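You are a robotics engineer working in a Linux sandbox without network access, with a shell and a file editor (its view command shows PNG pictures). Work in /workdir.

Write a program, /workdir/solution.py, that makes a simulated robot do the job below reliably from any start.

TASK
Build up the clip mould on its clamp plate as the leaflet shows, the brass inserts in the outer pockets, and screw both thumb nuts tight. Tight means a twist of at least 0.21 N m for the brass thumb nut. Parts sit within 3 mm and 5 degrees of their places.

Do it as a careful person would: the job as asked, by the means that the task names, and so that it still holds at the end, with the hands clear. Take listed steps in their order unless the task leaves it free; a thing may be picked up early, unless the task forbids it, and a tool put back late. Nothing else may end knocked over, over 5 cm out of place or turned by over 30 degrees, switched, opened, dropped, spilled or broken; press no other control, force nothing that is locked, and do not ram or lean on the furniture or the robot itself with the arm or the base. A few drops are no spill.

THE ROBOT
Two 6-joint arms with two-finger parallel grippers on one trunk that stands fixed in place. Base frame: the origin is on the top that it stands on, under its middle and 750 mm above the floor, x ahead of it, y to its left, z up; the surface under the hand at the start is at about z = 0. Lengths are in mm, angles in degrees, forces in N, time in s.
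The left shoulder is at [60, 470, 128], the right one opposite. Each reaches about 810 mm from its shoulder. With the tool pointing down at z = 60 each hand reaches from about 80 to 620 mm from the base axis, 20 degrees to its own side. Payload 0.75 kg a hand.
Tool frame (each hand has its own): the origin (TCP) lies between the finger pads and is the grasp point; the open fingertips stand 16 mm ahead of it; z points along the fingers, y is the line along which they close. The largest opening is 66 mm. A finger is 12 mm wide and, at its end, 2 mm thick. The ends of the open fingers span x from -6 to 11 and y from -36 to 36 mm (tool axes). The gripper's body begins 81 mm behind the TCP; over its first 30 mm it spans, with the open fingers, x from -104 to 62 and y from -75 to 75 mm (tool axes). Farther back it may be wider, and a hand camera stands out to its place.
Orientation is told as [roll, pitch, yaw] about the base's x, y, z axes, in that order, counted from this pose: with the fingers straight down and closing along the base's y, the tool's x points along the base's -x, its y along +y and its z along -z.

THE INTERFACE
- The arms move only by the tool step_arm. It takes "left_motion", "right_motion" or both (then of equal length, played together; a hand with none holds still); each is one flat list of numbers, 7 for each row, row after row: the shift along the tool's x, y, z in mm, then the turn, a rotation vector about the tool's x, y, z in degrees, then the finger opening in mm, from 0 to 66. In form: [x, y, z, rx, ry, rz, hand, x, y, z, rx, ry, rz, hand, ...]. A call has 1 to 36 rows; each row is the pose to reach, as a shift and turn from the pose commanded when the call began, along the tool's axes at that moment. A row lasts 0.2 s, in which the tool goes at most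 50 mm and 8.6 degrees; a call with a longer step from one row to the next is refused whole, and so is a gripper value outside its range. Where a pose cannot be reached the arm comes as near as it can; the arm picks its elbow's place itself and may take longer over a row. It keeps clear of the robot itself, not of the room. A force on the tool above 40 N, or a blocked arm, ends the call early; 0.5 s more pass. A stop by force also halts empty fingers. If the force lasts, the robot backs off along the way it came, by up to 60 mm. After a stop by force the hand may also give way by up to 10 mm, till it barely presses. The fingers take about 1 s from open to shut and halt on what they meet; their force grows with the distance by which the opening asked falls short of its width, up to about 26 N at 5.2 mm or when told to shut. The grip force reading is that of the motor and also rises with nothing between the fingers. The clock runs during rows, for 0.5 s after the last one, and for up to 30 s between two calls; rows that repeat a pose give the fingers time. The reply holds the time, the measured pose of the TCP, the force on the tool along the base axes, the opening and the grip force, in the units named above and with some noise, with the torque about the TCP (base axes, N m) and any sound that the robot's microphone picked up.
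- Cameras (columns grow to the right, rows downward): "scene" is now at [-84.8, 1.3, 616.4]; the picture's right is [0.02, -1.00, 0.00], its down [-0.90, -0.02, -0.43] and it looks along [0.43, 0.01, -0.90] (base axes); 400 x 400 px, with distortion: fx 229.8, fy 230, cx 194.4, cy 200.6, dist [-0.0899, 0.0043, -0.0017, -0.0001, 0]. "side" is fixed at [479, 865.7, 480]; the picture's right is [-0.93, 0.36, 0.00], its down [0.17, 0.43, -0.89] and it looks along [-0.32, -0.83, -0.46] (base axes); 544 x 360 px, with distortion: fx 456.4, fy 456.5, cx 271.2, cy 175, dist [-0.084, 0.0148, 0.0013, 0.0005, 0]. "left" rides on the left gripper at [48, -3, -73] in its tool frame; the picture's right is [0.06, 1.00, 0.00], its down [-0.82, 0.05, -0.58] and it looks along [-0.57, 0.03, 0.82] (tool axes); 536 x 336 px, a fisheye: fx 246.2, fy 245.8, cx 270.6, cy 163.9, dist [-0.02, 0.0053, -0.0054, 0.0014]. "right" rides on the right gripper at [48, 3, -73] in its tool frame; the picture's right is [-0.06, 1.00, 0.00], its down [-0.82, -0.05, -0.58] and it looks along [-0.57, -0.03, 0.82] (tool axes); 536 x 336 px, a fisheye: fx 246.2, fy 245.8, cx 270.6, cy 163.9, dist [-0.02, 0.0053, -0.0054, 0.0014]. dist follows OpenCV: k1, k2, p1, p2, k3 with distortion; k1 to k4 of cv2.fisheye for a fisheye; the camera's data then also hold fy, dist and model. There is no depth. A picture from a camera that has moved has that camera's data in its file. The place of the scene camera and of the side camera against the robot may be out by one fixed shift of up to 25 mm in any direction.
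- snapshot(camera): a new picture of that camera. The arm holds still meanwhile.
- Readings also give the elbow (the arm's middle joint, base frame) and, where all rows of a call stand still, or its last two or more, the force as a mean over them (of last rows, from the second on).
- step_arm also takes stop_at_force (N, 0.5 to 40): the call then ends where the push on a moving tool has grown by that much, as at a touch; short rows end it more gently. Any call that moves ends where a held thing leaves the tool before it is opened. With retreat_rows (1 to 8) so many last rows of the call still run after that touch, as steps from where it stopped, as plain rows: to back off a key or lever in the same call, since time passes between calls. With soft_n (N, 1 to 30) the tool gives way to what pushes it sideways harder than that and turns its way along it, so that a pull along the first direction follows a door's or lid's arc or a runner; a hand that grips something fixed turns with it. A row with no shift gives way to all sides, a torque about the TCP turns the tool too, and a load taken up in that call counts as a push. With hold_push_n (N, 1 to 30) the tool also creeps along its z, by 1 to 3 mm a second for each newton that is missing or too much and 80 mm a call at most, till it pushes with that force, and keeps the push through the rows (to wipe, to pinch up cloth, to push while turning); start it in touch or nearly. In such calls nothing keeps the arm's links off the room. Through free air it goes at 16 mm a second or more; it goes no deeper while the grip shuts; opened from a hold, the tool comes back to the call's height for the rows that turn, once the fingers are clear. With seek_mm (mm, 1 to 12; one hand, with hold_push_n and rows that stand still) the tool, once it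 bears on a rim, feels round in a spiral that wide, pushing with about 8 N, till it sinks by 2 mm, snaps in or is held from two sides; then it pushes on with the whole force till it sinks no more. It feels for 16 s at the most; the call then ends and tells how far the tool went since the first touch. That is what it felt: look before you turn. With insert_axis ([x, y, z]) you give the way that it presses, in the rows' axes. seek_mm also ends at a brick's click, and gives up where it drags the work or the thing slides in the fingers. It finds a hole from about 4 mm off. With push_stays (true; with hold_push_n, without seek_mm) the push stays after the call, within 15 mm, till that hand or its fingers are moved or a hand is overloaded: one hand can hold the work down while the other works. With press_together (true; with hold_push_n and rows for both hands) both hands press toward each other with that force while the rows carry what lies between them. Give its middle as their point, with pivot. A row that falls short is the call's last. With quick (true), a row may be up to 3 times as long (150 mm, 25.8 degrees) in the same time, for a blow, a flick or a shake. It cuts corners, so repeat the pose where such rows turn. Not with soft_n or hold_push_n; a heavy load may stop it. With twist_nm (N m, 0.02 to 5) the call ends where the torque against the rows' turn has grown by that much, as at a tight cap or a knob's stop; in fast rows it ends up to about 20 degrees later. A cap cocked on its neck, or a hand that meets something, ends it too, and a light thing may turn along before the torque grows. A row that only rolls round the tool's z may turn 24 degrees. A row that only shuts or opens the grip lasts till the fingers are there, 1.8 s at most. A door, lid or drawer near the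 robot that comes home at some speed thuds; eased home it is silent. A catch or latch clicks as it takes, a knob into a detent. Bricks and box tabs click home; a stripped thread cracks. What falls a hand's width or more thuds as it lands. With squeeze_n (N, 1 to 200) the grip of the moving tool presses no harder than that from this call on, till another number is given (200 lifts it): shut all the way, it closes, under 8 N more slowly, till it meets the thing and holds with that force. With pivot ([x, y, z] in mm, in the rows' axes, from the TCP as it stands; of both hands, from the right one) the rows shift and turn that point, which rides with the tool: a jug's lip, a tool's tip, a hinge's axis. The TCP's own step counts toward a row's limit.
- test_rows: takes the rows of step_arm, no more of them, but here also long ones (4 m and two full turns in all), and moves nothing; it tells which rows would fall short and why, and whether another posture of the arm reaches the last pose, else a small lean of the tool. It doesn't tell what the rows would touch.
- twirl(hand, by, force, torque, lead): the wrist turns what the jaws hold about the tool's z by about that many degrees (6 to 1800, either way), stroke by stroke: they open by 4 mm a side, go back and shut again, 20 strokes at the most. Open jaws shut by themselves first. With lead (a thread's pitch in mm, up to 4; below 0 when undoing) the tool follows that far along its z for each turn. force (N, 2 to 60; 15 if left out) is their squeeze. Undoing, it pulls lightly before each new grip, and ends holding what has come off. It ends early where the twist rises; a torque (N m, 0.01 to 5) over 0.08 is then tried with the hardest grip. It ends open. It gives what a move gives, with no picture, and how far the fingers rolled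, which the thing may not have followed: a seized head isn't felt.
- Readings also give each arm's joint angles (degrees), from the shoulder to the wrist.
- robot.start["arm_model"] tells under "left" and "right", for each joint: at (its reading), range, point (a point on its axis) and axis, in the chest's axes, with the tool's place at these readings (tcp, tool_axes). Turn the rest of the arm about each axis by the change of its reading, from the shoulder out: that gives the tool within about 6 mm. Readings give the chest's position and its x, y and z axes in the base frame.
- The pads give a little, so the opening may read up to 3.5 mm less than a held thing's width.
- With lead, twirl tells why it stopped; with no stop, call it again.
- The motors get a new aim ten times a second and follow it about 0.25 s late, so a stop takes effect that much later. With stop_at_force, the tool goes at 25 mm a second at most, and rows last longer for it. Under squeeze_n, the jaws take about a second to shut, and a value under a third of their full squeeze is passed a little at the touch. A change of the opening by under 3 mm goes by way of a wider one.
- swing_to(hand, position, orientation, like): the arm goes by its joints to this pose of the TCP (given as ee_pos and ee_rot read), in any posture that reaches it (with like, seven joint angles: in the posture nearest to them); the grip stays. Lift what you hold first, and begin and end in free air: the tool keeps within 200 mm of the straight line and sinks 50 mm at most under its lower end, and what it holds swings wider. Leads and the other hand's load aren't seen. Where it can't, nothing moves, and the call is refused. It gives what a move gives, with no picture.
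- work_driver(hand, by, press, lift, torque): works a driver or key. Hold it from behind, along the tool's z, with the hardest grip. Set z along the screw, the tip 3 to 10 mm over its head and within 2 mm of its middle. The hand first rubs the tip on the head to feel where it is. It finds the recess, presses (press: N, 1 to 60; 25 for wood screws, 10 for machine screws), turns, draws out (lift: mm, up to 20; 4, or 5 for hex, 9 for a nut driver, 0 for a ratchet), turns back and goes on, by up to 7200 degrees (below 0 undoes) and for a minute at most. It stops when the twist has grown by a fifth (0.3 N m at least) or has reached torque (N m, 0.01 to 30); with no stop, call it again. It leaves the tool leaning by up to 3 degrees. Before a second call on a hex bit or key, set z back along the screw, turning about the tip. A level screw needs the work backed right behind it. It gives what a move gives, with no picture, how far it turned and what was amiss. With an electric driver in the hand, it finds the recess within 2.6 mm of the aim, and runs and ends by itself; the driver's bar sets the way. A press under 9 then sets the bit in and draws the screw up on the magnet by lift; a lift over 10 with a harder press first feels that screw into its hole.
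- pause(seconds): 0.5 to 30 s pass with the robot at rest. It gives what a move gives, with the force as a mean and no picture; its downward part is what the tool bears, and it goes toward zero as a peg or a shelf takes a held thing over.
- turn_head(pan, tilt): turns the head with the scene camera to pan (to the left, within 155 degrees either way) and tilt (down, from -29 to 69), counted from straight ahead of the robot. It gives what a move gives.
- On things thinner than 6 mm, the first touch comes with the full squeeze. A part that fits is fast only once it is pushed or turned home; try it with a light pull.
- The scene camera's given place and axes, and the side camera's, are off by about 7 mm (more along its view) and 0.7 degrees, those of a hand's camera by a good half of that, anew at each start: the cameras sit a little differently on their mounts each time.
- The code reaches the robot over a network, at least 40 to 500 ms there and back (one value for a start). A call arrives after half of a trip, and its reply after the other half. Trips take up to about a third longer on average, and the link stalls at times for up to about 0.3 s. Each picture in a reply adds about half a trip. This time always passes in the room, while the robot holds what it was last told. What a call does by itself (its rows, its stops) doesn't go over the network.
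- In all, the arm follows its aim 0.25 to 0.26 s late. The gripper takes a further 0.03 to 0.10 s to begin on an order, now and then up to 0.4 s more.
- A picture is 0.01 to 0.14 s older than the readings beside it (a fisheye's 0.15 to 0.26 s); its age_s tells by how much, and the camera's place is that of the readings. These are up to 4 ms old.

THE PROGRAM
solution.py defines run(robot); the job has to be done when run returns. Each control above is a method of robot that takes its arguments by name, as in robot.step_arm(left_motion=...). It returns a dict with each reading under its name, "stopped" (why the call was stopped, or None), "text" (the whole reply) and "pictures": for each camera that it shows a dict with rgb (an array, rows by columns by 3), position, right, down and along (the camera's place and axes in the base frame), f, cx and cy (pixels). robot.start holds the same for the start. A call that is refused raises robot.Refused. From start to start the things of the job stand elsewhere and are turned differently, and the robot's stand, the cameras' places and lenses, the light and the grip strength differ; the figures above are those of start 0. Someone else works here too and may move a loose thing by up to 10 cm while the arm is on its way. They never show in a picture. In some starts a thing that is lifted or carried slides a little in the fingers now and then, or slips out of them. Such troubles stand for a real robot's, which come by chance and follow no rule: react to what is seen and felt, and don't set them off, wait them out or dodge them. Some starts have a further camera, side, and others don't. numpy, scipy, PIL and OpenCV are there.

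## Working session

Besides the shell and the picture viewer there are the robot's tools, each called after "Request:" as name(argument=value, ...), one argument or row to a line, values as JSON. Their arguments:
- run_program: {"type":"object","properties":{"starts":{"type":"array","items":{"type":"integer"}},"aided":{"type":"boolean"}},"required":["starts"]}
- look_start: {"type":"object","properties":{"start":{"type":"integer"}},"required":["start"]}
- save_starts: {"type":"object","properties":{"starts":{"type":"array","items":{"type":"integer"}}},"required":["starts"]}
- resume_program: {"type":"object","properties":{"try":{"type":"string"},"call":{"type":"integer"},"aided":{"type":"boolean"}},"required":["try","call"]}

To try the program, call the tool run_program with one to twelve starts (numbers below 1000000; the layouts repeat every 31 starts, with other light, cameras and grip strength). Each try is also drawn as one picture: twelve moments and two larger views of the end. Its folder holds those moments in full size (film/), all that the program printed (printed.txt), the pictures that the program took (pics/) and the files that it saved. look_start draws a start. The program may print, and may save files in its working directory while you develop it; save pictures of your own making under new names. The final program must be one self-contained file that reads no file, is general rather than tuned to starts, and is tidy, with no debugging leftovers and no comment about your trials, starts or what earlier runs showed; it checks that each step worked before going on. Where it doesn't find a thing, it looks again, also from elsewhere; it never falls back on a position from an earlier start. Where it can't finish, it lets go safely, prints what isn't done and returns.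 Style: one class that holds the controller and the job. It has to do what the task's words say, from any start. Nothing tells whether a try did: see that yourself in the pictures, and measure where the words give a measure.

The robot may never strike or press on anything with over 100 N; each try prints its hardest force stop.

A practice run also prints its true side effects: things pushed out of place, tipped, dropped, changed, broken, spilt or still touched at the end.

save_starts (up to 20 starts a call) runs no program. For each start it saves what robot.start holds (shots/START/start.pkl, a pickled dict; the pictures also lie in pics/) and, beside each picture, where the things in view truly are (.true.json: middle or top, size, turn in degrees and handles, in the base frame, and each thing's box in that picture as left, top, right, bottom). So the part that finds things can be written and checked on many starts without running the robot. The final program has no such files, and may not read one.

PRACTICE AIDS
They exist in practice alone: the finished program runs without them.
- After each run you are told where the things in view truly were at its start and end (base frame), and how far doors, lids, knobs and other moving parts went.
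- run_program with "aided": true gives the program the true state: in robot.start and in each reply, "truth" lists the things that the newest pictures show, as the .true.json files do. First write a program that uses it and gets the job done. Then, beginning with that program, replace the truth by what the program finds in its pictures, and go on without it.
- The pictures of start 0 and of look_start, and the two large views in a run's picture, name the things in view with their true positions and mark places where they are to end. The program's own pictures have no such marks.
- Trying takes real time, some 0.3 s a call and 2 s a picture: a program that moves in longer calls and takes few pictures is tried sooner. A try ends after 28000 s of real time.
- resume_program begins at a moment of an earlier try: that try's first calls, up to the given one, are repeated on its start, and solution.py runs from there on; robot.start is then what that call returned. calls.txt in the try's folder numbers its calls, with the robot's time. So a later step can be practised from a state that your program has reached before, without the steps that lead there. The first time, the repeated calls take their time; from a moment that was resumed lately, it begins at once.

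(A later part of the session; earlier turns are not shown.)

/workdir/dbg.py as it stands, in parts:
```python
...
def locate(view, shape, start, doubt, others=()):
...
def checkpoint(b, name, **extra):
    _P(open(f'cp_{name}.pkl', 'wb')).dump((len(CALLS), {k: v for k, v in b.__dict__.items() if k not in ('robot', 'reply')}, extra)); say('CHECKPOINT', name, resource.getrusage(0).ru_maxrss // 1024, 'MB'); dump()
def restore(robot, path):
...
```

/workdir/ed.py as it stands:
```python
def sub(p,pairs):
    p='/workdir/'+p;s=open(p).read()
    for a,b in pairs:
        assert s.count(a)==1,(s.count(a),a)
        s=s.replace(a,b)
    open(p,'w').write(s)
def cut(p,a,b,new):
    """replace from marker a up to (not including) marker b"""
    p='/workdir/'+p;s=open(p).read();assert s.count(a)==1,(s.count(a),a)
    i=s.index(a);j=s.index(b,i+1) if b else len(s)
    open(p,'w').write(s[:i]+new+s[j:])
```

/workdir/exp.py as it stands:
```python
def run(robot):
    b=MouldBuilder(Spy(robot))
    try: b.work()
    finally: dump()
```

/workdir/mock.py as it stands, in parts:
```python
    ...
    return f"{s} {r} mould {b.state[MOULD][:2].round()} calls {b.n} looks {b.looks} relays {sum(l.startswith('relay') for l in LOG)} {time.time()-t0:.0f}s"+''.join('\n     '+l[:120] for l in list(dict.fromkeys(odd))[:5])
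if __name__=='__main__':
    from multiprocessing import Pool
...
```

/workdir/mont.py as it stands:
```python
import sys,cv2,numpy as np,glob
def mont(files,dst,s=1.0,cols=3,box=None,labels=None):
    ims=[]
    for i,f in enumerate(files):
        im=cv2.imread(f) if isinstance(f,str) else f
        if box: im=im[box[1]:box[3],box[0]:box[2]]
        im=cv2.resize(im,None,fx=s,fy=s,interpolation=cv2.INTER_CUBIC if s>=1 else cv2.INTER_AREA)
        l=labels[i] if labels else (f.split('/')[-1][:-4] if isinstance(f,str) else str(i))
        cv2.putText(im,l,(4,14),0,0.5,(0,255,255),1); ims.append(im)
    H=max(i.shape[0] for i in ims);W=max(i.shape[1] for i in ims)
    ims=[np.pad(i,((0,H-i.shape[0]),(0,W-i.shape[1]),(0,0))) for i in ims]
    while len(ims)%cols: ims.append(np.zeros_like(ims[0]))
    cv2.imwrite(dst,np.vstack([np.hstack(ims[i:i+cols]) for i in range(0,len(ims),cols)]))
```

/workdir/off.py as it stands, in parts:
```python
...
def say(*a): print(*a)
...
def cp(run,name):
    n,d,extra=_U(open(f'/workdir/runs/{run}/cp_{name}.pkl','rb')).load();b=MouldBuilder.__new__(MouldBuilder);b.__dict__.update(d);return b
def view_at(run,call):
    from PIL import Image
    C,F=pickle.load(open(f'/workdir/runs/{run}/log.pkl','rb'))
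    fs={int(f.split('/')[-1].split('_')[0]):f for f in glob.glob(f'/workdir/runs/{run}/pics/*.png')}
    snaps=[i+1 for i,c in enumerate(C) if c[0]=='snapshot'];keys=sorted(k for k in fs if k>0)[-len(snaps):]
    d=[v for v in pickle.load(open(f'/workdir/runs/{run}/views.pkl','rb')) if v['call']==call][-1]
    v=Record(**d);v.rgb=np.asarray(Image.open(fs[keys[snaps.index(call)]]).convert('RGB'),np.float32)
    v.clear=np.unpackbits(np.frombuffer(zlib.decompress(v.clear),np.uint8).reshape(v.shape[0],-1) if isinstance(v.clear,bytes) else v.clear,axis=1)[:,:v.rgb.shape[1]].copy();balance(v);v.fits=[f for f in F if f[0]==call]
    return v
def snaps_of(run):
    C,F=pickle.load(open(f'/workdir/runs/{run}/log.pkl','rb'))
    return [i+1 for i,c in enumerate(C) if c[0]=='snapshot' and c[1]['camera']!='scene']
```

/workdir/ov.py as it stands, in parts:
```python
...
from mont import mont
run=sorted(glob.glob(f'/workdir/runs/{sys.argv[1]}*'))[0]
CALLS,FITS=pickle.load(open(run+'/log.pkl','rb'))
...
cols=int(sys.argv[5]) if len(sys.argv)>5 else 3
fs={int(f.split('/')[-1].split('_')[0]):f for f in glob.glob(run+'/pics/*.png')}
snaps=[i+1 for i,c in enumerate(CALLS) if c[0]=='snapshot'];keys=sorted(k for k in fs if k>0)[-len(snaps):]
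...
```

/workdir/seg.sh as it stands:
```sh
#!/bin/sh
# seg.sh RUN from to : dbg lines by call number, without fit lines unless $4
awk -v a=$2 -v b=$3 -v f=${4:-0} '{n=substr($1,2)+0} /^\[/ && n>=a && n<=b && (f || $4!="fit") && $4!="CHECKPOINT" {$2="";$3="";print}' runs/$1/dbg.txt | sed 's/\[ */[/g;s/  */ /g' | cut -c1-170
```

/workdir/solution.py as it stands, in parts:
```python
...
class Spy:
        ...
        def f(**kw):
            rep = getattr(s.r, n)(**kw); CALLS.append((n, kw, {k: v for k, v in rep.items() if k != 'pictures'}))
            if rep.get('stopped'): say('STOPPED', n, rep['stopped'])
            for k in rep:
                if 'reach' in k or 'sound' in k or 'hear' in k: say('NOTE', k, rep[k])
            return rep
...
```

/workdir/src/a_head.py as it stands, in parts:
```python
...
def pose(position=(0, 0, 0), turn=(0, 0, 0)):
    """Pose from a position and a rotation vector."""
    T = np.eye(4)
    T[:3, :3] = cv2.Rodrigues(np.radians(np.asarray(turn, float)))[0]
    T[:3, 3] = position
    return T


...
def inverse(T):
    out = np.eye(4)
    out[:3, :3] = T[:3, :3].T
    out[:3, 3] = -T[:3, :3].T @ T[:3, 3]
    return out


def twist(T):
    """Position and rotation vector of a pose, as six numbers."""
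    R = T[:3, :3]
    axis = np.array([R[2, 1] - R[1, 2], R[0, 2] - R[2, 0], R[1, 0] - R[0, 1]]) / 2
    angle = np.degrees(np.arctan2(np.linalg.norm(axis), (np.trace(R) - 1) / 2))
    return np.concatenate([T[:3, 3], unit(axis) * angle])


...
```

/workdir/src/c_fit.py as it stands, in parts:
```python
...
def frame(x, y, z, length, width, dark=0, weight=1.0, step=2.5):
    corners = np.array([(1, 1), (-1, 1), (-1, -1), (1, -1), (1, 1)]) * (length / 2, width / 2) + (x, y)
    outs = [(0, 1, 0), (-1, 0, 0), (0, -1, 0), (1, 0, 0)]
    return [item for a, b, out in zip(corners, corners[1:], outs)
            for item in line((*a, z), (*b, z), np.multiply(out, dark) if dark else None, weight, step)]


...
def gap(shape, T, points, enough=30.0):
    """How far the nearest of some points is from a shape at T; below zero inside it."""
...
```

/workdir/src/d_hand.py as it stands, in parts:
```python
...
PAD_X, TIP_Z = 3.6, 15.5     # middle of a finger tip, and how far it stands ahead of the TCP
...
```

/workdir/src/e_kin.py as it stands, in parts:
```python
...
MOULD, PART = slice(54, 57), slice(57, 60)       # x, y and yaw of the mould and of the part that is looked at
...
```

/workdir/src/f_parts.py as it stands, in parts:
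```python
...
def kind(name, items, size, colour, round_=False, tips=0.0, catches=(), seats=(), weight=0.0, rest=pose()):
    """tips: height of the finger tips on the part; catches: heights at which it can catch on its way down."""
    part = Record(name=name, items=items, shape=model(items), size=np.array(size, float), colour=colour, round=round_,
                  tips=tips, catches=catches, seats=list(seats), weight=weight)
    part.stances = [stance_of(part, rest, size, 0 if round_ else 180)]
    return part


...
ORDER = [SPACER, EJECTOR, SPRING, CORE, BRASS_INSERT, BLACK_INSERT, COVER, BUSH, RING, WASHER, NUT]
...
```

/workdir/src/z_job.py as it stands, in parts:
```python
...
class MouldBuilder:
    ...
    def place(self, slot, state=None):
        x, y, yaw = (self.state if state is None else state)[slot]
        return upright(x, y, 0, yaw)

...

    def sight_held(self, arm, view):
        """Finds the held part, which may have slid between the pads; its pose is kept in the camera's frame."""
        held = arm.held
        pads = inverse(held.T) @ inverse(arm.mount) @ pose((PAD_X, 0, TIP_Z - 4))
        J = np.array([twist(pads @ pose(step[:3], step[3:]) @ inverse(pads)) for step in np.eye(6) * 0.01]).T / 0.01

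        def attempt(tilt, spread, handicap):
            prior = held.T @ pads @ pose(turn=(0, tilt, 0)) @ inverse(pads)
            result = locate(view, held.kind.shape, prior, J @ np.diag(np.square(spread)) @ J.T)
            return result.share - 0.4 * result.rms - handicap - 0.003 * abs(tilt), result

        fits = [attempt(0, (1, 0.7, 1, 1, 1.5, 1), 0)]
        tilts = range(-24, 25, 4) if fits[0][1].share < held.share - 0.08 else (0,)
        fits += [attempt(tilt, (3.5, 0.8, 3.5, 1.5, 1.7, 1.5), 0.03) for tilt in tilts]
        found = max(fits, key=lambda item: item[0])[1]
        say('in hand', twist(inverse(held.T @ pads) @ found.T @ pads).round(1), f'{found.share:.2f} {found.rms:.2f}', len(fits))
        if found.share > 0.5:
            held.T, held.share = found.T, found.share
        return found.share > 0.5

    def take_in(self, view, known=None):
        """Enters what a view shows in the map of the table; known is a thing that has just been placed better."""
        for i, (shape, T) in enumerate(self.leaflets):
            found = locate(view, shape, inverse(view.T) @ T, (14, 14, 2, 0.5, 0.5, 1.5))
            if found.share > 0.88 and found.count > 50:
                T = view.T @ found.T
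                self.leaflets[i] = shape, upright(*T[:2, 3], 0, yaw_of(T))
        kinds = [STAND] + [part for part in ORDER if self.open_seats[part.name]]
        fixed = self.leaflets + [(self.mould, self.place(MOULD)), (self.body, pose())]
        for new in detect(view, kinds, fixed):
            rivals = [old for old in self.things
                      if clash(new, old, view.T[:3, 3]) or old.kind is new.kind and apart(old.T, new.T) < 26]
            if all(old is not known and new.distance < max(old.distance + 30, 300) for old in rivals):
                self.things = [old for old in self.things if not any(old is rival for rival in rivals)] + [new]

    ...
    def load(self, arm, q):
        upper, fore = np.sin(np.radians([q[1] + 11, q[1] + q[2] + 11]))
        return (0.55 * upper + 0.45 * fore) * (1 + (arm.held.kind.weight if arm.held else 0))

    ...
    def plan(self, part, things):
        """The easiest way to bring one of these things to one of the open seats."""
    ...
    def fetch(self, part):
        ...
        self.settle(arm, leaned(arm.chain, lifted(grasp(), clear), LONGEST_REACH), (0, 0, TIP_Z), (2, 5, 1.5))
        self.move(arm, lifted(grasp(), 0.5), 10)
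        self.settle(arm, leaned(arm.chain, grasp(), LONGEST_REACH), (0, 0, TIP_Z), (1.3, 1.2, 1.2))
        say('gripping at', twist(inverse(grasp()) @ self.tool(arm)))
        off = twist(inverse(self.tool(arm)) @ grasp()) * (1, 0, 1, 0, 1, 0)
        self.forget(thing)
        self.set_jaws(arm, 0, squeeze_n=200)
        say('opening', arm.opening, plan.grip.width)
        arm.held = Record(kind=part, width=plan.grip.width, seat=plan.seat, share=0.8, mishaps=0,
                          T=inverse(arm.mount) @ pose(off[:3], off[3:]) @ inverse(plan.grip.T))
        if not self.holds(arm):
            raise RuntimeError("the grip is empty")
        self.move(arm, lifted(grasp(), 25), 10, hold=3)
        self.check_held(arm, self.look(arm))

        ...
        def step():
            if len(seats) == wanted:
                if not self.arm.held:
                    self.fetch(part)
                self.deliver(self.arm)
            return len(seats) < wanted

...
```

View /workdir/v/a.png

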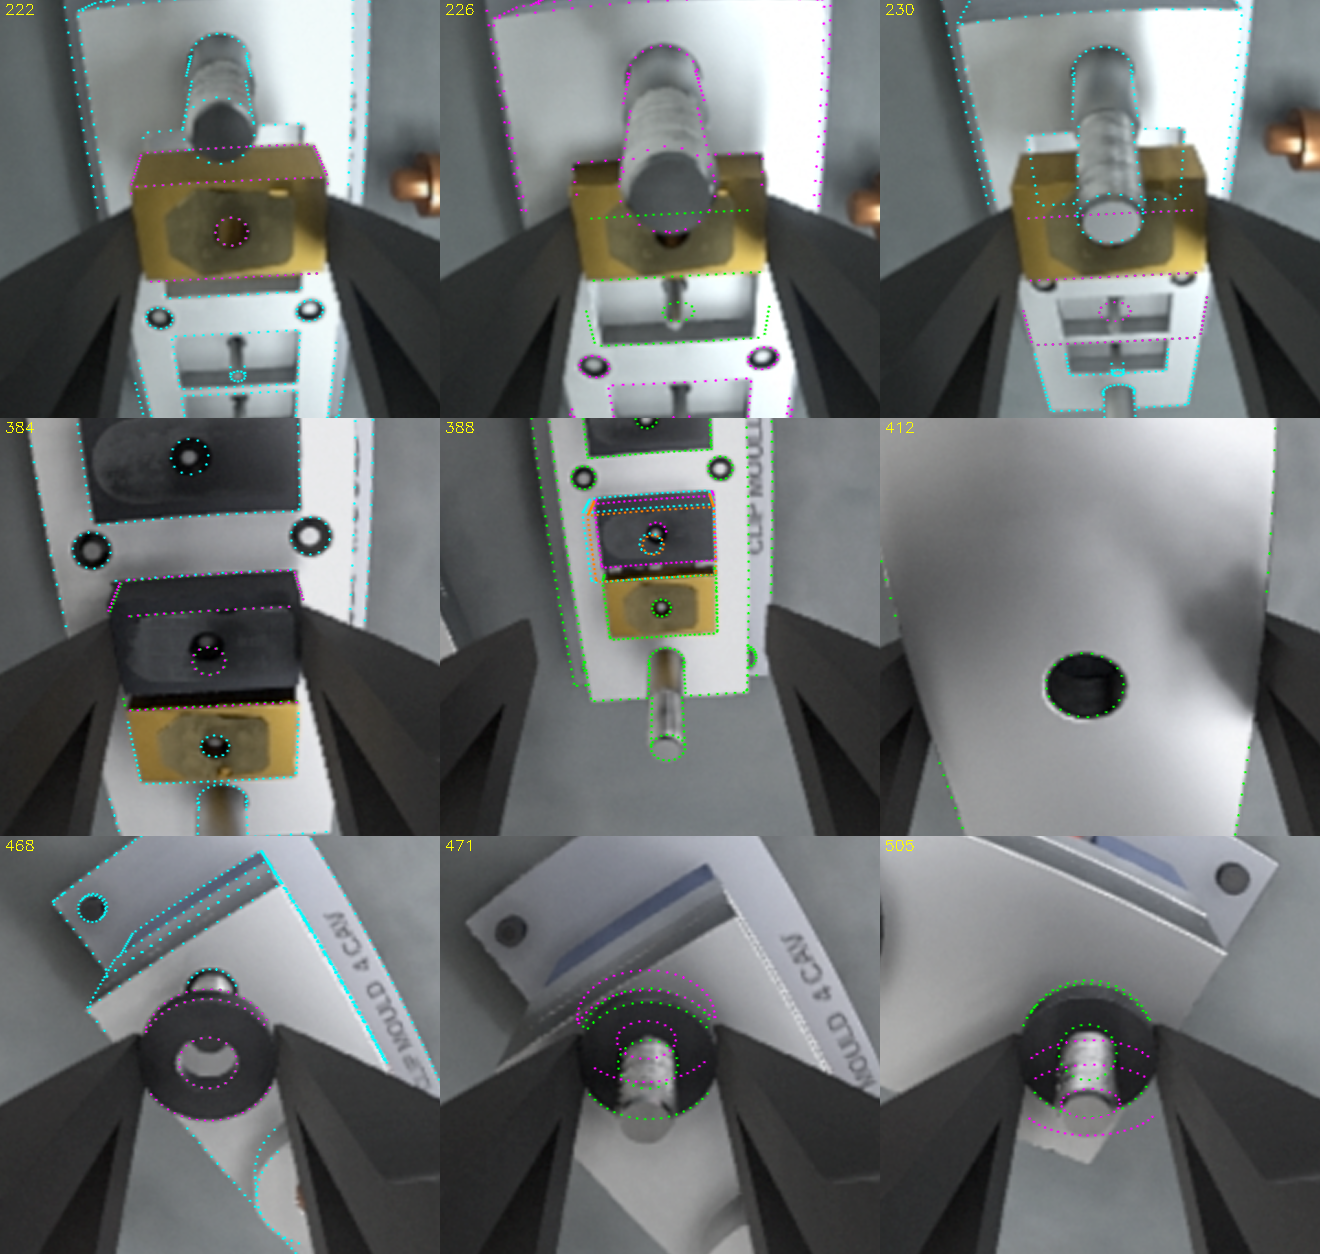

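```bash
cd /workdir && python - <<'E'
from ed import *
cut('src/z_job.py','    def sight_held(self','    def take_in(','''    def sight_held(self, arm, view):
        """Finds the held part, which may have slid or tipped between the pads; its pose is kept in the camera's frame."""
        held, others = arm.held, [(self.mould, inverse(view.T) @ self.place(MOULD))]
        pads = inverse(arm.mount) @ pose((PAD_X, 0, TIP_Z - 4))

        def attempt(T, spread, handicap=0.0):
            at = inverse(T) @ pads
            J = np.array([twist(at @ pose(step[:3], step[3:]) @ inverse(at)) for step in np.eye(6) * 0.01]).T / 0.01
            result = locate(view, held.kind.shape, T, J @ np.diag(np.square(spread)) @ J.T, others)
            gripped = gap(held.kind.shape, result.T, [pads[:3, 3]]) < 4
            result.merit = result.count * (2 - 1 / max(result.share, 0.01) - 0.8 * result.rms - handicap) - 999 * (not gripped)
            return result

        tight, loose = (1, 0.7, 1, 1, 1.5, 1), (3.5, 0.8, 3.5, 1.5, 1.7, 1.5)
        fits = [attempt(held.T, tight), attempt(held.T, loose, 0.1)]
        if max(result.share for result in fits) < held.share - 0.12:
            fits += [attempt(pads @ pose(turn=(0, tilt, 0)) @ inverse(pads) @ held.first, loose, 0.15 + 0.01 * abs(tilt))
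                     for tilt in range(-24, 25, 4)]
        found = max(fits, key=lambda result: result.merit)
        say('in hand', twist(inverse(pads) @ found.T @ inverse(held.T) @ pads).round(1), f'{found.share:.2f} {found.rms:.2f} n {found.count:.0f}', len(fits))
        if found.share > 0.55 and found.merit > -999:
            held.T, held.share = found.T, max(found.share, held.share - 0.03)
            return True
        return False

''')
sub('src/z_job.py',[('''        arm.held = Record(kind=part, width=plan.grip.width, seat=plan.seat, share=0.8, mishaps=0,
                          T=inverse(arm.mount) @ pose(off[:3], off[3:]) @ inverse(plan.grip.T))
''','''        T = inverse(arm.mount) @ pose(off[:3], off[3:]) @ inverse(plan.grip.T)
        arm.held = Record(kind=part, width=plan.grip.width, seat=plan.seat, T=T, first=T, share=0.8, mishaps=0)
''')])
E
cat > t_held.py <<'E'
from off import *
import re,off
def one(run):
    out=[];off.say=lambda *a:out.append(' '.join(map(str,a[1:])))
    C,F=pickle.load(open(f'runs/{run}/log.pkl','rb'));S=snaps_of(run)
    b=cp(run,'map');held=None;res=[]
    for l in open(f'runs/{run}/dbg.txt'):
        m=re.match(r'\[(\d+) [^\]]*\] (.*)',l)
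        if not m: continue
        c,t=int(m[1]),m[2]
        if c>700: break
        if t.startswith('CHECKPOINT'): b=cp(run,t.split()[1])
        if t.startswith('===== ') and 'screw' not in t: kind=[k for k in ORDER if k.name==t[6:].strip()][0]
        if t.startswith('opening'): held=None
        if t.startswith('in hand'):
            v=view_at(run,c);arm=b.arms[C[c-1][1]['camera']=='right']
            if held is None: held=Record(kind=kind,T=v.fits[0][3],first=v.fits[0][3],share=.8);res.append(f'\n{kind.name[:8]:8}')
            arm.held=held
            if len(v.fits) in (3,4,15,16): v.T=b.place(MOULD)@inverse(v.fits[-1][3])
            ok=b.sight_held(arm,v);x=out[-1];tw=np.array(x[1:x.index(']')].split(),float);r=x[x.index(']')+1:].split()
            res.append(f"{c}:{'' if ok else 'FAIL'}{r[0]}"+('*' if r[-1]!='2' else '')+(str(tw[[0,2,4]]).replace(' ',',').replace(',,',',') if np.abs(tw/[1.2,1,1.2,2,2.5,2]).max()>1 else ''))
    return run+' '.join(res)
if __name__=='__main__':
    from multiprocessing import Pool
    with Pool(2) as p:
        for r in p.imap(one,sys.argv[1:]): print(r)
E
python t_held.py 022_start6 022_start7
```

```text
022_start6
spacer   49:0.92 51:0.85 53:0.82 62:0.91 
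spacer   80:0.96 82:0.87 84:0.88 93:0.93 
ejector  108:0.78 110:0.66 113:0.71 117:0.77 
spring   129:0.90 131:0.95 133:0.90 136:0.87 
spring   169:0.82 171:0.85 173:0.88 176:0.89 
core pla 189:0.94 191:0.92 194:0.95 203:0.95 
brass in 216:0.91 218:0.89 220:0.85 224:0.80 228:0.95 230:0.83 234:0.87 
brass in 248:0.93 250:0.93 252:0.93 265:0.94 267:0.94 279:0.93 281:0.91 293:0.91 295:0.92 306:0.91 
brass in 320:0.96 322:0.93 324:0.95 329:0.83 333:0.94 335:0.96 340:0.89 
black in 354:0.79 356:0.91 358:0.96 364:0.89 
black in 376:0.78 378:0.76 380:0.80 384:0.76[-2.3,-1.8,-0.7] 
cover pl 400:0.95 403:0.74* 406:0.87 412:0.83 
sprue bu 425:0.87 427:0.83 429:0.83 433:0.88 
locating 445:0.89 447:0.79 449:0.77 452:0.80 
washer   464:0.82 466:0.59* 468:0.59* 471:0.73 475:FAIL0.54* 477:0.62 480:0.74 
washer   495:0.86 497:0.63*[-0.2,-0.2,4.1] 499:0.64* 505:0.78[-1.3,1.8,0.5] 509:0.65* 511:0.65 515:0.76 
thumb nu 530:0.85 532:0.79 534:0.82 538:0.76 
thumb nu 552:0.77 554:0.79 556:0.74 559:0.78
022_start7
spacer   53:0.83 55:0.90 57:0.91 64:0.94 
spacer   77:0.95 79:0.90 
spacer   93:0.97 95:0.88 97:0.88 104:0.93 
ejector  117:0.72 119:0.68 122:0.73 127:0.72 
spring   139:0.68 142:0.89 144:0.82 147:0.80 
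spring   160:0.83 162:0.83 164:0.86 168:0.73* 
core pla 192:0.92 194:0.91 197:0.89 205:0.91 
brass in 218:0.95 220:0.91 222:0.90 226:0.89 230:1.00 232:0.95 246:0.93*[-0.,-0.6,-8.8] 251:0.99[0.4,0.3,3.,] 
brass in 265:0.96 267:0.87 269:0.87 275:0.85 279:0.96 281:0.88 295:0.97 300:0.96 
brass in 314:0.98 316:0.89 318:0.87 323:0.90 327:0.89 329:0.88 343:0.94[,0.1,-0.6,-2.6] 348:0.98 354:0.63*[-1.2,-1.7,-1.4] 
brass in 370:0.87 372:0.82 374:0.87 380:0.84
```

```bash
cd /workdir && ./seg.sh 022_start4 205 530 | grep -v "in hand\|settled\|gripping\|^.[0-9]* opening\|^.[0-9]* at \|seen True" | cut -c1-130 | grep -v "^.[0-9]* down" | head -90; ./seg.sh 022_start11 38 132 | cut -c1-130 | head -12; sed -n 44,52p runs/022_start11/calls.txt
```

```text
[215 inspect brass insert 0.96 69 [-0.06 -0.3 0.35 0.09 -0.37 -0.18]
[215 ===== brass insert
[215 plan brass insert left [214. -91.] cost 4.6 w 34.0 lean 0 turn 180 (41, 0, 60) up True
[217 plan brass insert left [214. -90.] cost 4.5 w 34.0 lean 0 turn 180 (41, 0, 60) up True
[225 held [4.41 0.08 26.59 0.05 1.5 0.03] seating 4.5 turn 180 best 5.4 left
[238 inspect brass insert 1.00 71 [0.18 -0.39 -0.87 0. -0.28 -0.28]
[238 ===== black insert
[238 plan black insert left [404. 17.] cost 2.9 w 34.0 lean 0 turn 0 (-17, 0, 60) up True
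[240 plan black insert left [402. 15.] cost 3.0 w 34.0 lean 0 turn 0 (-17, 0, 60) up True
[246 held [-2.33 0.37 27.9 0.13 -10.41 0.22] seating 6.8 turn 180 best 5.4 left
[267 MISHAP RuntimeError('it does not go in')
[269 held [9.04 -0.48 15.78 -0.24 20.23 -0.02] seating inf turn 0 best 5.4 left
[269 relay (np.float64(5.934182934848975), 140, 20, 270)
[273 set down [-0.06 -0.07 -0.79 -0.02 -0.23 -0.05]
[276 plan black insert left [140. 20.] cost 0.0 w 34.0 lean 0 turn 0 (-17, 0, 60) up True
[278 plan black insert left [140. 21.] cost 0.0 w 34.0 lean 0 turn 0 (-17, 0, 60) up True
[284 held [2.21 0.06 25.54 0.15 0.69 -0.32] seating 5.7 turn 180 best 5.4 left
[304 MISHAP RuntimeError('it does not go in')
[306 held [8.59 -0.02 15.52 0.06 21.45 -0.03] seating inf turn 0 best 5.4 left
[306 relay (np.float64(6.237958853209425), 140, 20, 270)
[310 set down [-0. -0.79 -0.68 0.04 0.02 -0.09]
[313 plan black insert left [139. 20.] cost 0.0 w 34.0 lean 0 turn 0 (-17, 0, 60) up True
[315 plan black insert left [139. 22.] cost 0.0 w 34.0 lean 0 turn 0 (-17, 0, 60) up True
[321 held [3.14 0.13 26.89 -0.06 0.6 0.13] seating 3.9 turn 180 best 5.4 left
[333 inspect black insert 0.64 46 [0.25 0.17 -0.96 -0. -0.04 -0.02]
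[333 ===== black insert
[333 plan black insert right [61. -141.] cost 5.0 w 20.0 lean 0 turn 180 (17, 0, 60) up True
[336 plan black insert right [59. -137.] cost 5.0 w 20.0 lean 0 turn 180 (17, 0, 60) up True
[342 held [-0.11 2.42 25.37 -0.07 0.08 90.33] seating inf turn 0 best 5.4 left
[342 relay (np.float64(1.035036379942615), 160, -40, 300)
[346 set down [-0.27 -0.83 -0.35 -0.27 -0.17 0.01]
[349 plan black insert left [159. -40.] cost 0.1 w 34.0 lean 0 turn 0 (17, 0, 60) up True
[352 plan black insert left [159. -42.] cost 0.1 w 34.0 lean 0 turn 0 (17, 0, 60) up True
[358 held [0.81 0.14 24.6 0.1 -0.09 -0.12] seating 6.8 turn 180 best 5.4 left
[370 inspect black insert 0.99 71 [-0.22 0.14 -0.62 -0.06 -0.68 -0.06]
[370 ===== cover plate
[370 plan cover plate left [417. 114.] cost 0.0 w 56.0 lean 0 turn 180 (0, 0, 68) up True
[372 plan cover plate left [416. 120.] cost 0.0 w 56.0 lean 0 turn 180 (0, 0, 68) up True
[378 held [3.41 0.06 22.73 -0.18 0.2 0.17] seating 0.3 turn 180 best 0.3 left
[383 seen False [-0.47 -0.22 48.73 0.18 0.13 -0.03]
[393 inspect cover plate 0.89 122 [-0.42 -0.24 0.06 0.01 -0.08 -0.11]
[393 ===== sprue bush
[393 plan sprue bush right [284. -131.] cost 5.0 w 24.0 lean 0 turn 60 (0, 0, 78.5) up True
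[396 plan sprue bush right [282. -130.] cost 5.0 w 24.0 lean 0 turn 60 (0, 0, 78.5) up True
[402 held [1.94 0.03 29.71 0.13 -0.62 -0.02] seating inf turn 0 best 4.7 left
[402 relay (np.float64(1.0141614366445562), 120, 0, 90)
[406 set down [-0.92 -0.25 -0.97 0.03 0.04 0.09]
[409 plan sprue bush left [120. -1.] cost 0.0 w 24.0 lean 0 turn 180 (0, 0, 78.5) up True
[412 plan sprue bush left [120. -4.] cost 0.0 w 24.0 lean 0 turn 180 (0, 0, 78.5) up True
[418 held [3.48 0.06 30.08 0.02 -0.71 0. ] seating 4.3 turn 210 best 4.7 left
[429 inspect sprue bush 0.73 40 [-0.11 0.28 -0.15 -0.14 -0.12 0. ]
[429 ===== locating ring
[429 plan locating ring right [414. -47.] cost 5.5 w 48.0 lean 0 turn 270 (0, 0, 90) up True
[432 plan locating ring right [412. -49.] cost 5.4 w 48.0 lean 0 turn 300 (0, 0, 90) up True
[440 held [3.47 -0.08 17.83 0.29 0.37 -0.01] seating inf turn 0 best 4.7 left
[440 relay (np.float64(0.9731532388842645), 120, 0, 90)
[445 set down [-0.22 0.32 -1.58 0.09 0.02 -0.15]
[448 plan locating ring left [120. -0.] cost 0.0 w 48.0 lean 0 turn 180 (0, 0, 90) up True
[451 plan locating ring left [120. -2.] cost 0.0 w 48.0 lean 0 turn 180 (0, 0, 90) up True
[460 held [4.51 0.26 18.82 -0.25 -0.07 -0.01] seating 3.9 turn 180 best 4.7 left
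[471 inspect locating ring 0.65 35 [-0.43 0.43 0.75 -0.19 0.3 0. ]
[471 ===== washer
[471 plan washer right [494. -135.] cost 4.1 w 26.0 lean 0 turn 150 (-66.0, 0, 90) up True
[475 MISHAP RuntimeError('it is not where it was')
[476 plan washer right [466. -247.] cost 15.3 w 26.0 lean 0 turn 120 (-66.0, 0, 90) up True
[478 plan washer right [460. -229.] cost 15.3 w 26.0 lean 0 turn 30 (-66.0, 0, 90) up True
[482 MISHAP RuntimeError('it is not where it was')
[483 plan washer right [462. -234.] cost 3.7 w 26.0 lean 0 turn 0 (-66.0, 0, 90) up True
[485 plan washer right [462. -233.] cost 3.7 w 26.0 lean 0 turn 0 (-66.0, 0, 90) up True
[492 held [2.65 0.05 16.74 -0.08 -0.38 -0.02] seating 10.2 turn 60 best 6.8 left
[500 stirred 1.5 [0.44 0.59 12.84 0.88 0.08 0.2 ]
[506 inspect washer 0.86 43 [-0.16 -0.73 -0.98 0.56 0.03 0. ]
[506 ===== washer
[506 plan washer right [493. -133.] cost 5.6 w 26.0 lean 0 turn 180 (66.0, 0, 90) up True
[508 plan washer right [493. -134.] cost 5.5 w 26.0 lean 0 turn 180 (66.0, 0, 90) up True
[514 held [2.7 0.16 17.04 -0.03 0.37 0.01] seating inf turn 0 best 6.8 left
[514 relay (np.float64(0.9475959776378494), 120, 0, 90)
[518 set down [-0.06 0.42 -0.82 0.09 0.05 -0.02]
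[521 plan washer left [120. -0.] cost 0.0 w 26.0 lean 0 turn 180 (66.0, 0, 90) up True
[524 plan washer left [120. -2.] cost 0.0 w 26.0 lean 0 turn 180 (66.0, 0, 90) up True
[38 things [('thumb nut', 372.0, -124.0), ('black insert', 171.0, -153.0), ('sprue bush', 191.0, -43.0), ('stand', 469.0, -89.0), 
[38 ===== spacer
[38 plan spacer left [237. 411.] cost 0.0 w 26.0 lean 0 turn 180 (66.0, 0, 16) up True
[40 plan spacer left [235. 410.] cost 0.0 w 26.0 lean 0 turn 180 (66.0, 0, 16) up True
[44 gripping at [0.12 0.95 0.04 -0.05 0.13 -0.21]
[45 opening 25.3 26.0
[47 in hand [0.7 0.1 -0.6 -0. -0.2 -0. ] 0.88 0.37 2
[47 held [0.08 3.77 32.87 -0.37 0.23 89.96] seating 0.2 turn 180 best 0.1 left
[48 STOPPED step_arm stopped in row 9 (left hand): the held thing left the tool; the commanded pose is now the measured one
[48 MISHAP RuntimeError('stopped in row 9 (left hand): the held thing left the tool; the commanded pose is now the measured one')
[51 plan spacer left [316. 407.] cost 0.1 w 56.0 lean 0 turn 180 (-66.0, 0, 16) up True
[53 plan spacer left [315. 408.] cost 0.1 w 56.0 lean 0 turn 180 (-66.0, 0, 16) up True
44 162.6 s step_arm
45 164.1 s step_arm
46 166.2 s step_arm
47 166.5 s snapshot
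48 169.5 s step_arm
49 170.7 s step_arm
50 172.8 s step_arm
51 174.4 s step_arm
52 178.5 s step_arm
```

```bash
cd /workdir && grep -h "inspect" runs/022_start*/dbg.txt | grep -v "  at" | sed 's/^[^]]*] inspect //;s/  */ /g' | sort | awk '{printf "%s; ", $0} END {print ""}' | sed 's/\[ /[/g;s/\(\.[0-9]\)[0-9]\([] ]\)/\1\2/g' | cut -c1-5000
```

```text
black insert 0.6 46 [0.2 0.1 -0.9 -0. -0.0 -0.0]; black insert 0.6 57 [-1.5 -0.9 13.2 0.4 -0.3 -0.0]; black insert 0.8 62 [0.0 0.0 1.0 0.3 -0.2 0.1]; black insert 0.9 62 [-0.3 -0.1 -1.0 0.0 0.1 -0.0]; black insert 0.9 71 [0.0 0.2 -0.8 -0.0 0.2 -0.0]; black insert 0.9 71 [-0.2 0.1 -0.6 -0.0 -0.6 -0.0]; brass insert 0.9 69 [-0.0 -0.3 0.3 0.0 -0.3 -0.1]; brass insert 0.9 70 [0.2 0.0 -0.3 -0.0 0.1 0. ]; brass insert 0.9 69 [0.2 0.0 -0.0 0.1 -0.0 0.2]; brass insert 0.9 70 [-0.3 0.1 0.4 -0.1 -0.1 0.0]; brass insert 1.0 68 [0.2 0.1 -0.7 -0.1 0.0 0.1]; brass insert 1.0 71 [0.1 -0.3 -0.8 0. -0.2 -0.2]; brass insert 1.0 71 [0.3 0.1 -0.4 0.1 0.1 -0.0]; brass insert 1.0 71 [-0.0 0.2 -0.7 -0.0 0.2 0.1]; core plate 0.9 221 [0.2 0.3 0.2 -0.4 -0.0 -0.0]; core plate 0.9 238 [-0.5 0.0 0.4 0.1 -0.0 0.0]; core plate 0.9 273 [-0.4 0.1 0.4 -0.1 0.1 0.1]; core plate 0.9 251 [0.2 0.2 0.4 -0.7 0.1 0.2]; core plate 0.9 251 [-0.1 -0.1 0.3 -0.3 0.2 -0.0]; cover plate 0.7 101 [2.3 0.1 -0.0 0.5 -0.5 0.1]; cover plate 0.8 122 [-0.4 -0.2 0.0 0.0 -0.0 -0.1]; ejector plate 0.8 170 [0.0 0.0 0.3 -0.0 1.1 -0.0]; ejector plate 0.8 153 [0.2 0.3 0.6 0.2 -1.0 -0.1]; ejector plate 0.8 172 [-0.2 -0.0 0.5 -0.0 1. -0.1]; ejector plate 0.8 178 [-0.1 0.1 0.5 -0.4 1.0 -0.2]; ejector plate 0.8 171 [-0.5 -0.3 0.5 -0.1 1.1 -0.0]; locating ring 0.6 35 [-0.4 0.4 0.7 -0.1 0.3 0. ]; locating ring 0.7 38 [-0.3 -0.0 0.9 0.1 -0.5 -0. ]; spacer 0.9 79 [-0.1 0.0 -0.8 -0.2 -0.7 0.2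]; spacer 0.9 82 [-0.0 0.3 -0.4 -0.6 -0.6 0.1]; spacer 0.9 79 [0.1 -0.1 -0.8 -0.1 0.5 0. ]; spacer 0.9 81 [0.0 -0.2 -0.8 0.0 -0.5 0.0]; spacer 0.9 81 [-0.1 -0.0 -0.9 -0.3 0.4 -0.1]; spacer 0.9 82 [-0.2 -0.0 -0.6 -0.4 0.4 -0.2]; spacer 0.9 81 [0.1 -0.0 -0.4 -0.1 -0.2 0.3]; spacer 0.9 82 [0.0 0.2 -0.5 -0.5 -0.1 0.3]; spacer 0.9 82 [0.1 0.1 -0.7 -0.3 0.8 -0.1]; spacer 0.9 83 [-0.1 0.3 -0.4 -0.5 -0.5 0.0]; spacer 1.0 83 [-0.1 -0.0 -0.7 -0.0 0.4 -0.0]; spring 0.9 15 [0.2 -0.0 0.2 0.0 0.1 0. ]; spring 0.9 22 [0.0 -0.5 -0.3 0.5 0.0 0. ]; spring 0.9 16 [0.0 -0.2 0.3 0.1 0.0 -0. ]; spring 0.9 16 [-0.4 -0.6 0.6 0.4 -0.4 -0. ]; spring 0.9 16 [-0.5 -0.7 0.7 0.6 -0.4 -0. ]; spring 0.9 18 [-0.4 -0.7 0.6 0.6 -0.3 0. ]; spring 0.9 19 [-0.3 -0.7 0.3 0.4 -0.2 0. ]; spring 0.9 20 [-0.5 -0.6 0.5 0.5 -0.2 -0. ]; spring 0.9 20 [-0.5 -0.8 0.4 0.5 -0.4 0. ]; spring 0.9 22 [-1.1 -0.3 0.3 0.2 -0.9 -0. ]; spring 0.9 25 [-0.3 0.5 -0.3 -0.4 -0.2 -0. ]; spring 1.0 17 [0.1 -0.0 0.2 0.0 0.0 0. ]; spring 1.0 21 [-0.5 0.1 0.0 -0.1 -0.3 0. ]; spring 1.0 22 [0.3 -0.0 -0.1 0.0 0.3 -0. ]; spring 1.0 23 [0.1 -0.7 0.5 0.5 0.1 0. ]; spring 1.0 23 [-0.6 -0.5 -0.3 0.5 -0.5 0. ]; sprue bush 0.7 40 [-0.1 0.2 -0.1 -0.1 -0.1 0. ]; sprue bush 0.8 45 [-0.0 -0.0 -0.6 0.4 0.3 0. ]; thumb nut 0.9 71 [0.0 0.5 0.2 -0.5 0.3 0. ]; thumb nut 0.9 79 [0.1 0.0 -0.3 -0.2 -0.1 0. ]; washer 0.6 32 [0.6 0.1 -1.1 0.0 -0.2 0. ]; washer 0.8 42 [-0.5 0.5 -0.1 -0.2 -0.7 -0. ]; washer 0.8 43 [-0.1 -0.7 -0.9 0.5 0.0 0. ]; 
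```

```bash
cd /workdir && ./seg.sh 022_start4 471 492 1 | cut -c1-130; ./seg.sh 022_start9 222 236 1 | cut -c1-130; cat > pk.py <<'E'
# pk.py RUN call,call,.. scale box cols : raw pictures by call number
import sys,glob,cv2,numpy as np
from mont import mont
run='/workdir/runs/'+sys.argv[1]
snaps=[int(l.split()[0]) for l in open(run+'/calls.txt') if l.split()[-1]=='snapshot']
fs={int(f.split('/')[-1].split('_')[0]):f for f in glob.glob(run+'/pics/*.png')};keys=sorted(k for k in fs if k>0)
s=float(sys.argv[3]) if len(sys.argv)>3 else 1
box=[int(x) for x in sys.argv[4].split(',')] if len(sys.argv)>4 else (0,0,536,336)
sel=[int(x) for x in sys.argv[2].split(',')]
ims=[(255*(cv2.imread(fs[keys[snaps.index(n)]])[box[1]:box[3],box[0]:box[2]]/255.)**.8).astype(np.uint8) for n in sel]
mont([cv2.resize(im,None,fx=s,fy=s,interpolation=cv2.INTER_CUBIC) for im in ims],'/workdir/v/a.png',1,int(sys.argv[5]) if len(sys.argv)>5 else 3,labels=list(map(str,sel)))
E
python pk.py 022_start4 475,478,482,485,508,432 1.3 100,0,440,220 3
```

```text
[471 fit 3590 moved [-0.1 0.1 -0.1 0.2 -0.1 -0.1] share 0.88 n 192 rms 0.40 stray 1.2
[471 inspect locating ring 0.65 35 [-0.43 0.43 0.75 -0.19 0.3 0. ]
[471 ===== washer
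[471 plan washer right [494. -135.] cost 4.1 w 26.0 lean 0 turn 150 (-66.0, 0, 90) up True
[475 fit 125 moved [-1. 1.6 0.3 0. 0. -0. ] share 0.93 n 67 rms 0.41 stray 0.4
[475 MISHAP RuntimeError('it is not where it was')
[476 plan washer right [466. -247.] cost 15.3 w 26.0 lean 0 turn 120 (-66.0, 0, 90) up True
[478 fit 125 moved [-6.2 17.9 0.7 0.1 -0. -0. ] share 0.70 n 51 rms 0.50 stray 2.1
[478 plan washer right [460. -229.] cost 15.3 w 26.0 lean 0 turn 30 (-66.0, 0, 90) up True
[480 fit 125 moved [3.8 -3.2 1. 0. -0.1 -0. ] share 0.96 n 69 rms 0.65 stray 1.0
[482 fit 125 moved [1.2 0.5 0.6 -0. 0.1 -0. ] share 0.35 n 28 rms 0.50 stray 1.6
[482 MISHAP RuntimeError('it is not where it was')
[483 plan washer right [462. -234.] cost 3.7 w 26.0 lean 0 turn 0 (-66.0, 0, 90) up True
[485 fit 125 moved [-0.4 0.1 -0.5 -0. 0. 0. ] share 1.00 n 72 rms 0.23 stray 0.4
[485 plan washer right [462. -233.] cost 3.7 w 26.0 lean 0 turn 0 (-66.0, 0, 90) up True
[487 fit 125 moved [0.2 -0.2 -0.3 0. 0. 0. ] share 0.85 n 67 rms 0.31 stray 0.5
[489 gripping at [0.62 0.43 -0.11 -0. -0.11 -0.01]
[490 opening 23.7 26.0
[492 in hand [0.1 -0.1 0.2 -0.1 0.4 0. ] 0.76 0.40 2
[492 held [2.65 0.05 16.74 -0.08 -0.38 -0.02] seating 10.2 turn 60 best 6.8 left
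[225 fit 1752 moved [-0.2 -0.3 0.5 -0. 0. 0. ] share 0.82 n 132 rms 0.33 stray 0.8
[225 inspect core plate 0.93 221 [0.26 0.34 0.25 -0.43 -0.07 -0.04]
[225 ===== brass insert
[225 plan brass insert right [172. -170.] cost 0.1 w 34.0 lean 0 turn 0 (-41, 0, 60) up True
[227 fit 192 moved [-2. -0.2 0. -0. -0. 1. ] share 0.83 n 71 rms 0.30 stray 0.4
[227 plan brass insert right [172. -172.] cost 0.1 w 34.0 lean 0 turn 0 (-41, 0, 60) up True
[229 fit 192 moved [0. 0. 0. 0. 0. 0.] share 0.00 n 0 rms 0.00 stray 0.0
[229 MISHAP RuntimeError('it is not where it was')
[230 plan brass insert right [331. -276.] cost 0.2 w 34.0 lean 0 turn 0 (-41, 0, 60) up True
[232 fit 192 moved [0.4 -2.3 0.4 -0. -0. 0.9] share 0.83 n 71 rms 0.26 stray 0.5
[232 plan brass insert right [333. -275.] cost 0.2 w 34.0 lean 0 turn 0 (-41, 0, 60) up True
[234 fit 192 moved [0.2 0.2 -0.3 0. -0.1 0.3] share 0.97 n 94 rms 0.36 stray 0.7
[235 gripping at [0.14 0.2 -0.84 -0.22 0.01 -0.06]
[236 opening 33.6 34.0
```

View /workdir/v/a.png

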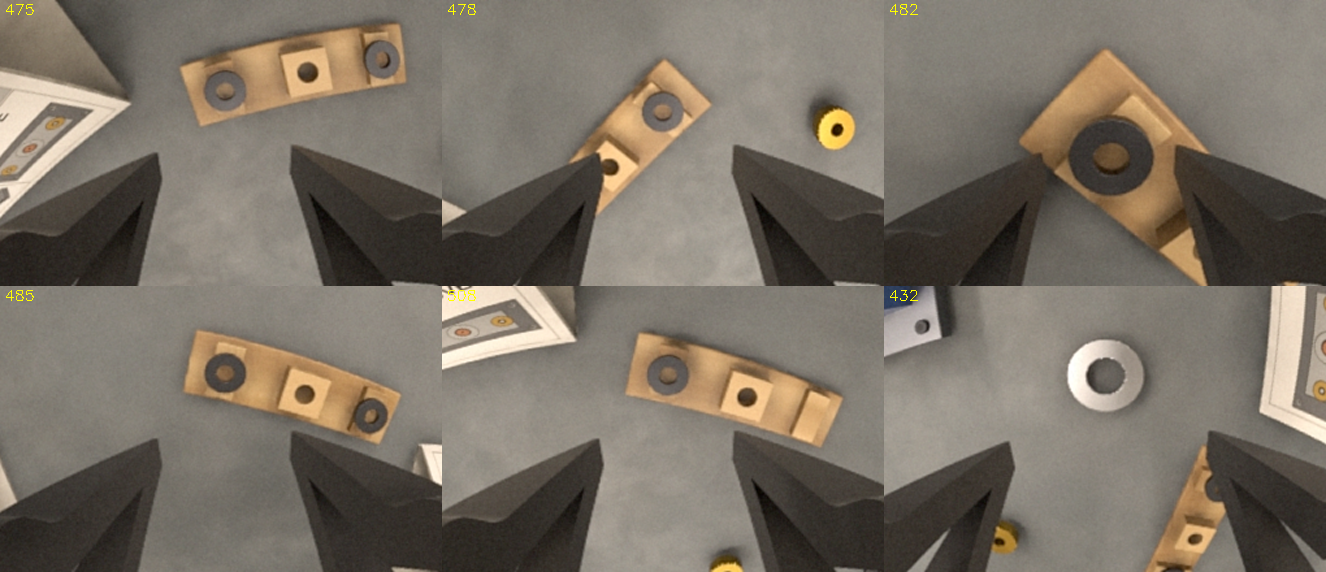

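```bash
cd /workdir && ls && wc -l src/*.py dbg.py exp.py && cat mk.sh && cat src/a_*.py
```

```text
cstat.py
dbg.py
det.pkl
dev.py
ed.py
exp.py
exp2.py
jl.py
mk.sh
mock.py
mont.py
off.py
old
ov.py
pics
pk.py
plot.py
runs
seg.sh
shots
sid.py
sid2.py
sm.sh
solution.py
src
start0
t1.py
t2.py
t3.py
t_det.py
t_held.py
t_mould.py
tx.py
up.py
v
   74 src/a_head.py
   80 src/b_cam.py
  254 src/c_fit.py
   51 src/d_hand.py
   74 src/e_kin.py
  161 src/f_parts.py
  157 src/g_find.py
  919 src/z_job.py
   57 dbg.py
    4 exp.py
 1831 total
#!/bin/sh
cat src/[a-z]_*.py dbg.py ${1:-exp.py} > solution.py
"""Builds up the clip mould on its clamp plate and tightens both thumb nuts.

Lengths are in mm, angles in degrees unless a name says otherwise; poses are 4 x 4 matrices.
The arms are soft and their readings only roughly true, so every grasp and every fit is
steered by the hand cameras: wire models of the parts are fitted to the edges in the pictures.
"""
from functools import lru_cache
from types import SimpleNamespace as Record

import cv2
import numpy as np
from scipy.spatial.transform import Rotation


# ---------------------------------------------------------------- poses

def pose(position=(0, 0, 0), turn=(0, 0, 0)):
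    """Pose from a position and a rotation vector."""
    T = np.eye(4)
    T[:3, :3] = cv2.Rodrigues(np.radians(np.asarray(turn, float)))[0]
    T[:3, 3] = position
    return T


def upright(x, y, z=0.0, yaw=0.0):
    return pose((x, y, z), (0, 0, yaw))


def inverse(T):
    out = np.eye(4)
    out[:3, :3] = T[:3, :3].T
    out[:3, 3] = -T[:3, :3].T @ T[:3, 3]
    return out


def twist(T):
    """Position and rotation vector of a pose, as six numbers."""
    R = T[:3, :3]
    axis = np.array([R[2, 1] - R[1, 2], R[0, 2] - R[2, 0], R[1, 0] - R[0, 1]]) / 2
    angle = np.degrees(np.arctan2(np.linalg.norm(axis), (np.trace(R) - 1) / 2))
    return np.concatenate([T[:3, 3], unit(axis) * angle])


def lifted(T, by):
    return pose((0, 0, by)) @ T


def moved(T, points):
    return np.asarray(points, float) @ T[:3, :3].T + T[:3, 3]


def apart(A, B):
    """The level distance between two poses."""
    return np.linalg.norm(A[:2, 3] - B[:2, 3])


def yaw_of(T):
    return np.degrees(np.arctan2(T[1, 0], T[0, 0]))


def tilt_of(T):
    return np.degrees(np.arccos(np.clip(abs(T[2, 2]), 0, 1)))


def wrap(angle, period=360.0):
    return (angle + period / 2) % period - period / 2


def unit(v):
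    return v / (np.linalg.norm(v, axis=-1, keepdims=True) + 1e-12)


DOWN = pose(turn=(0, 180, 0))
```

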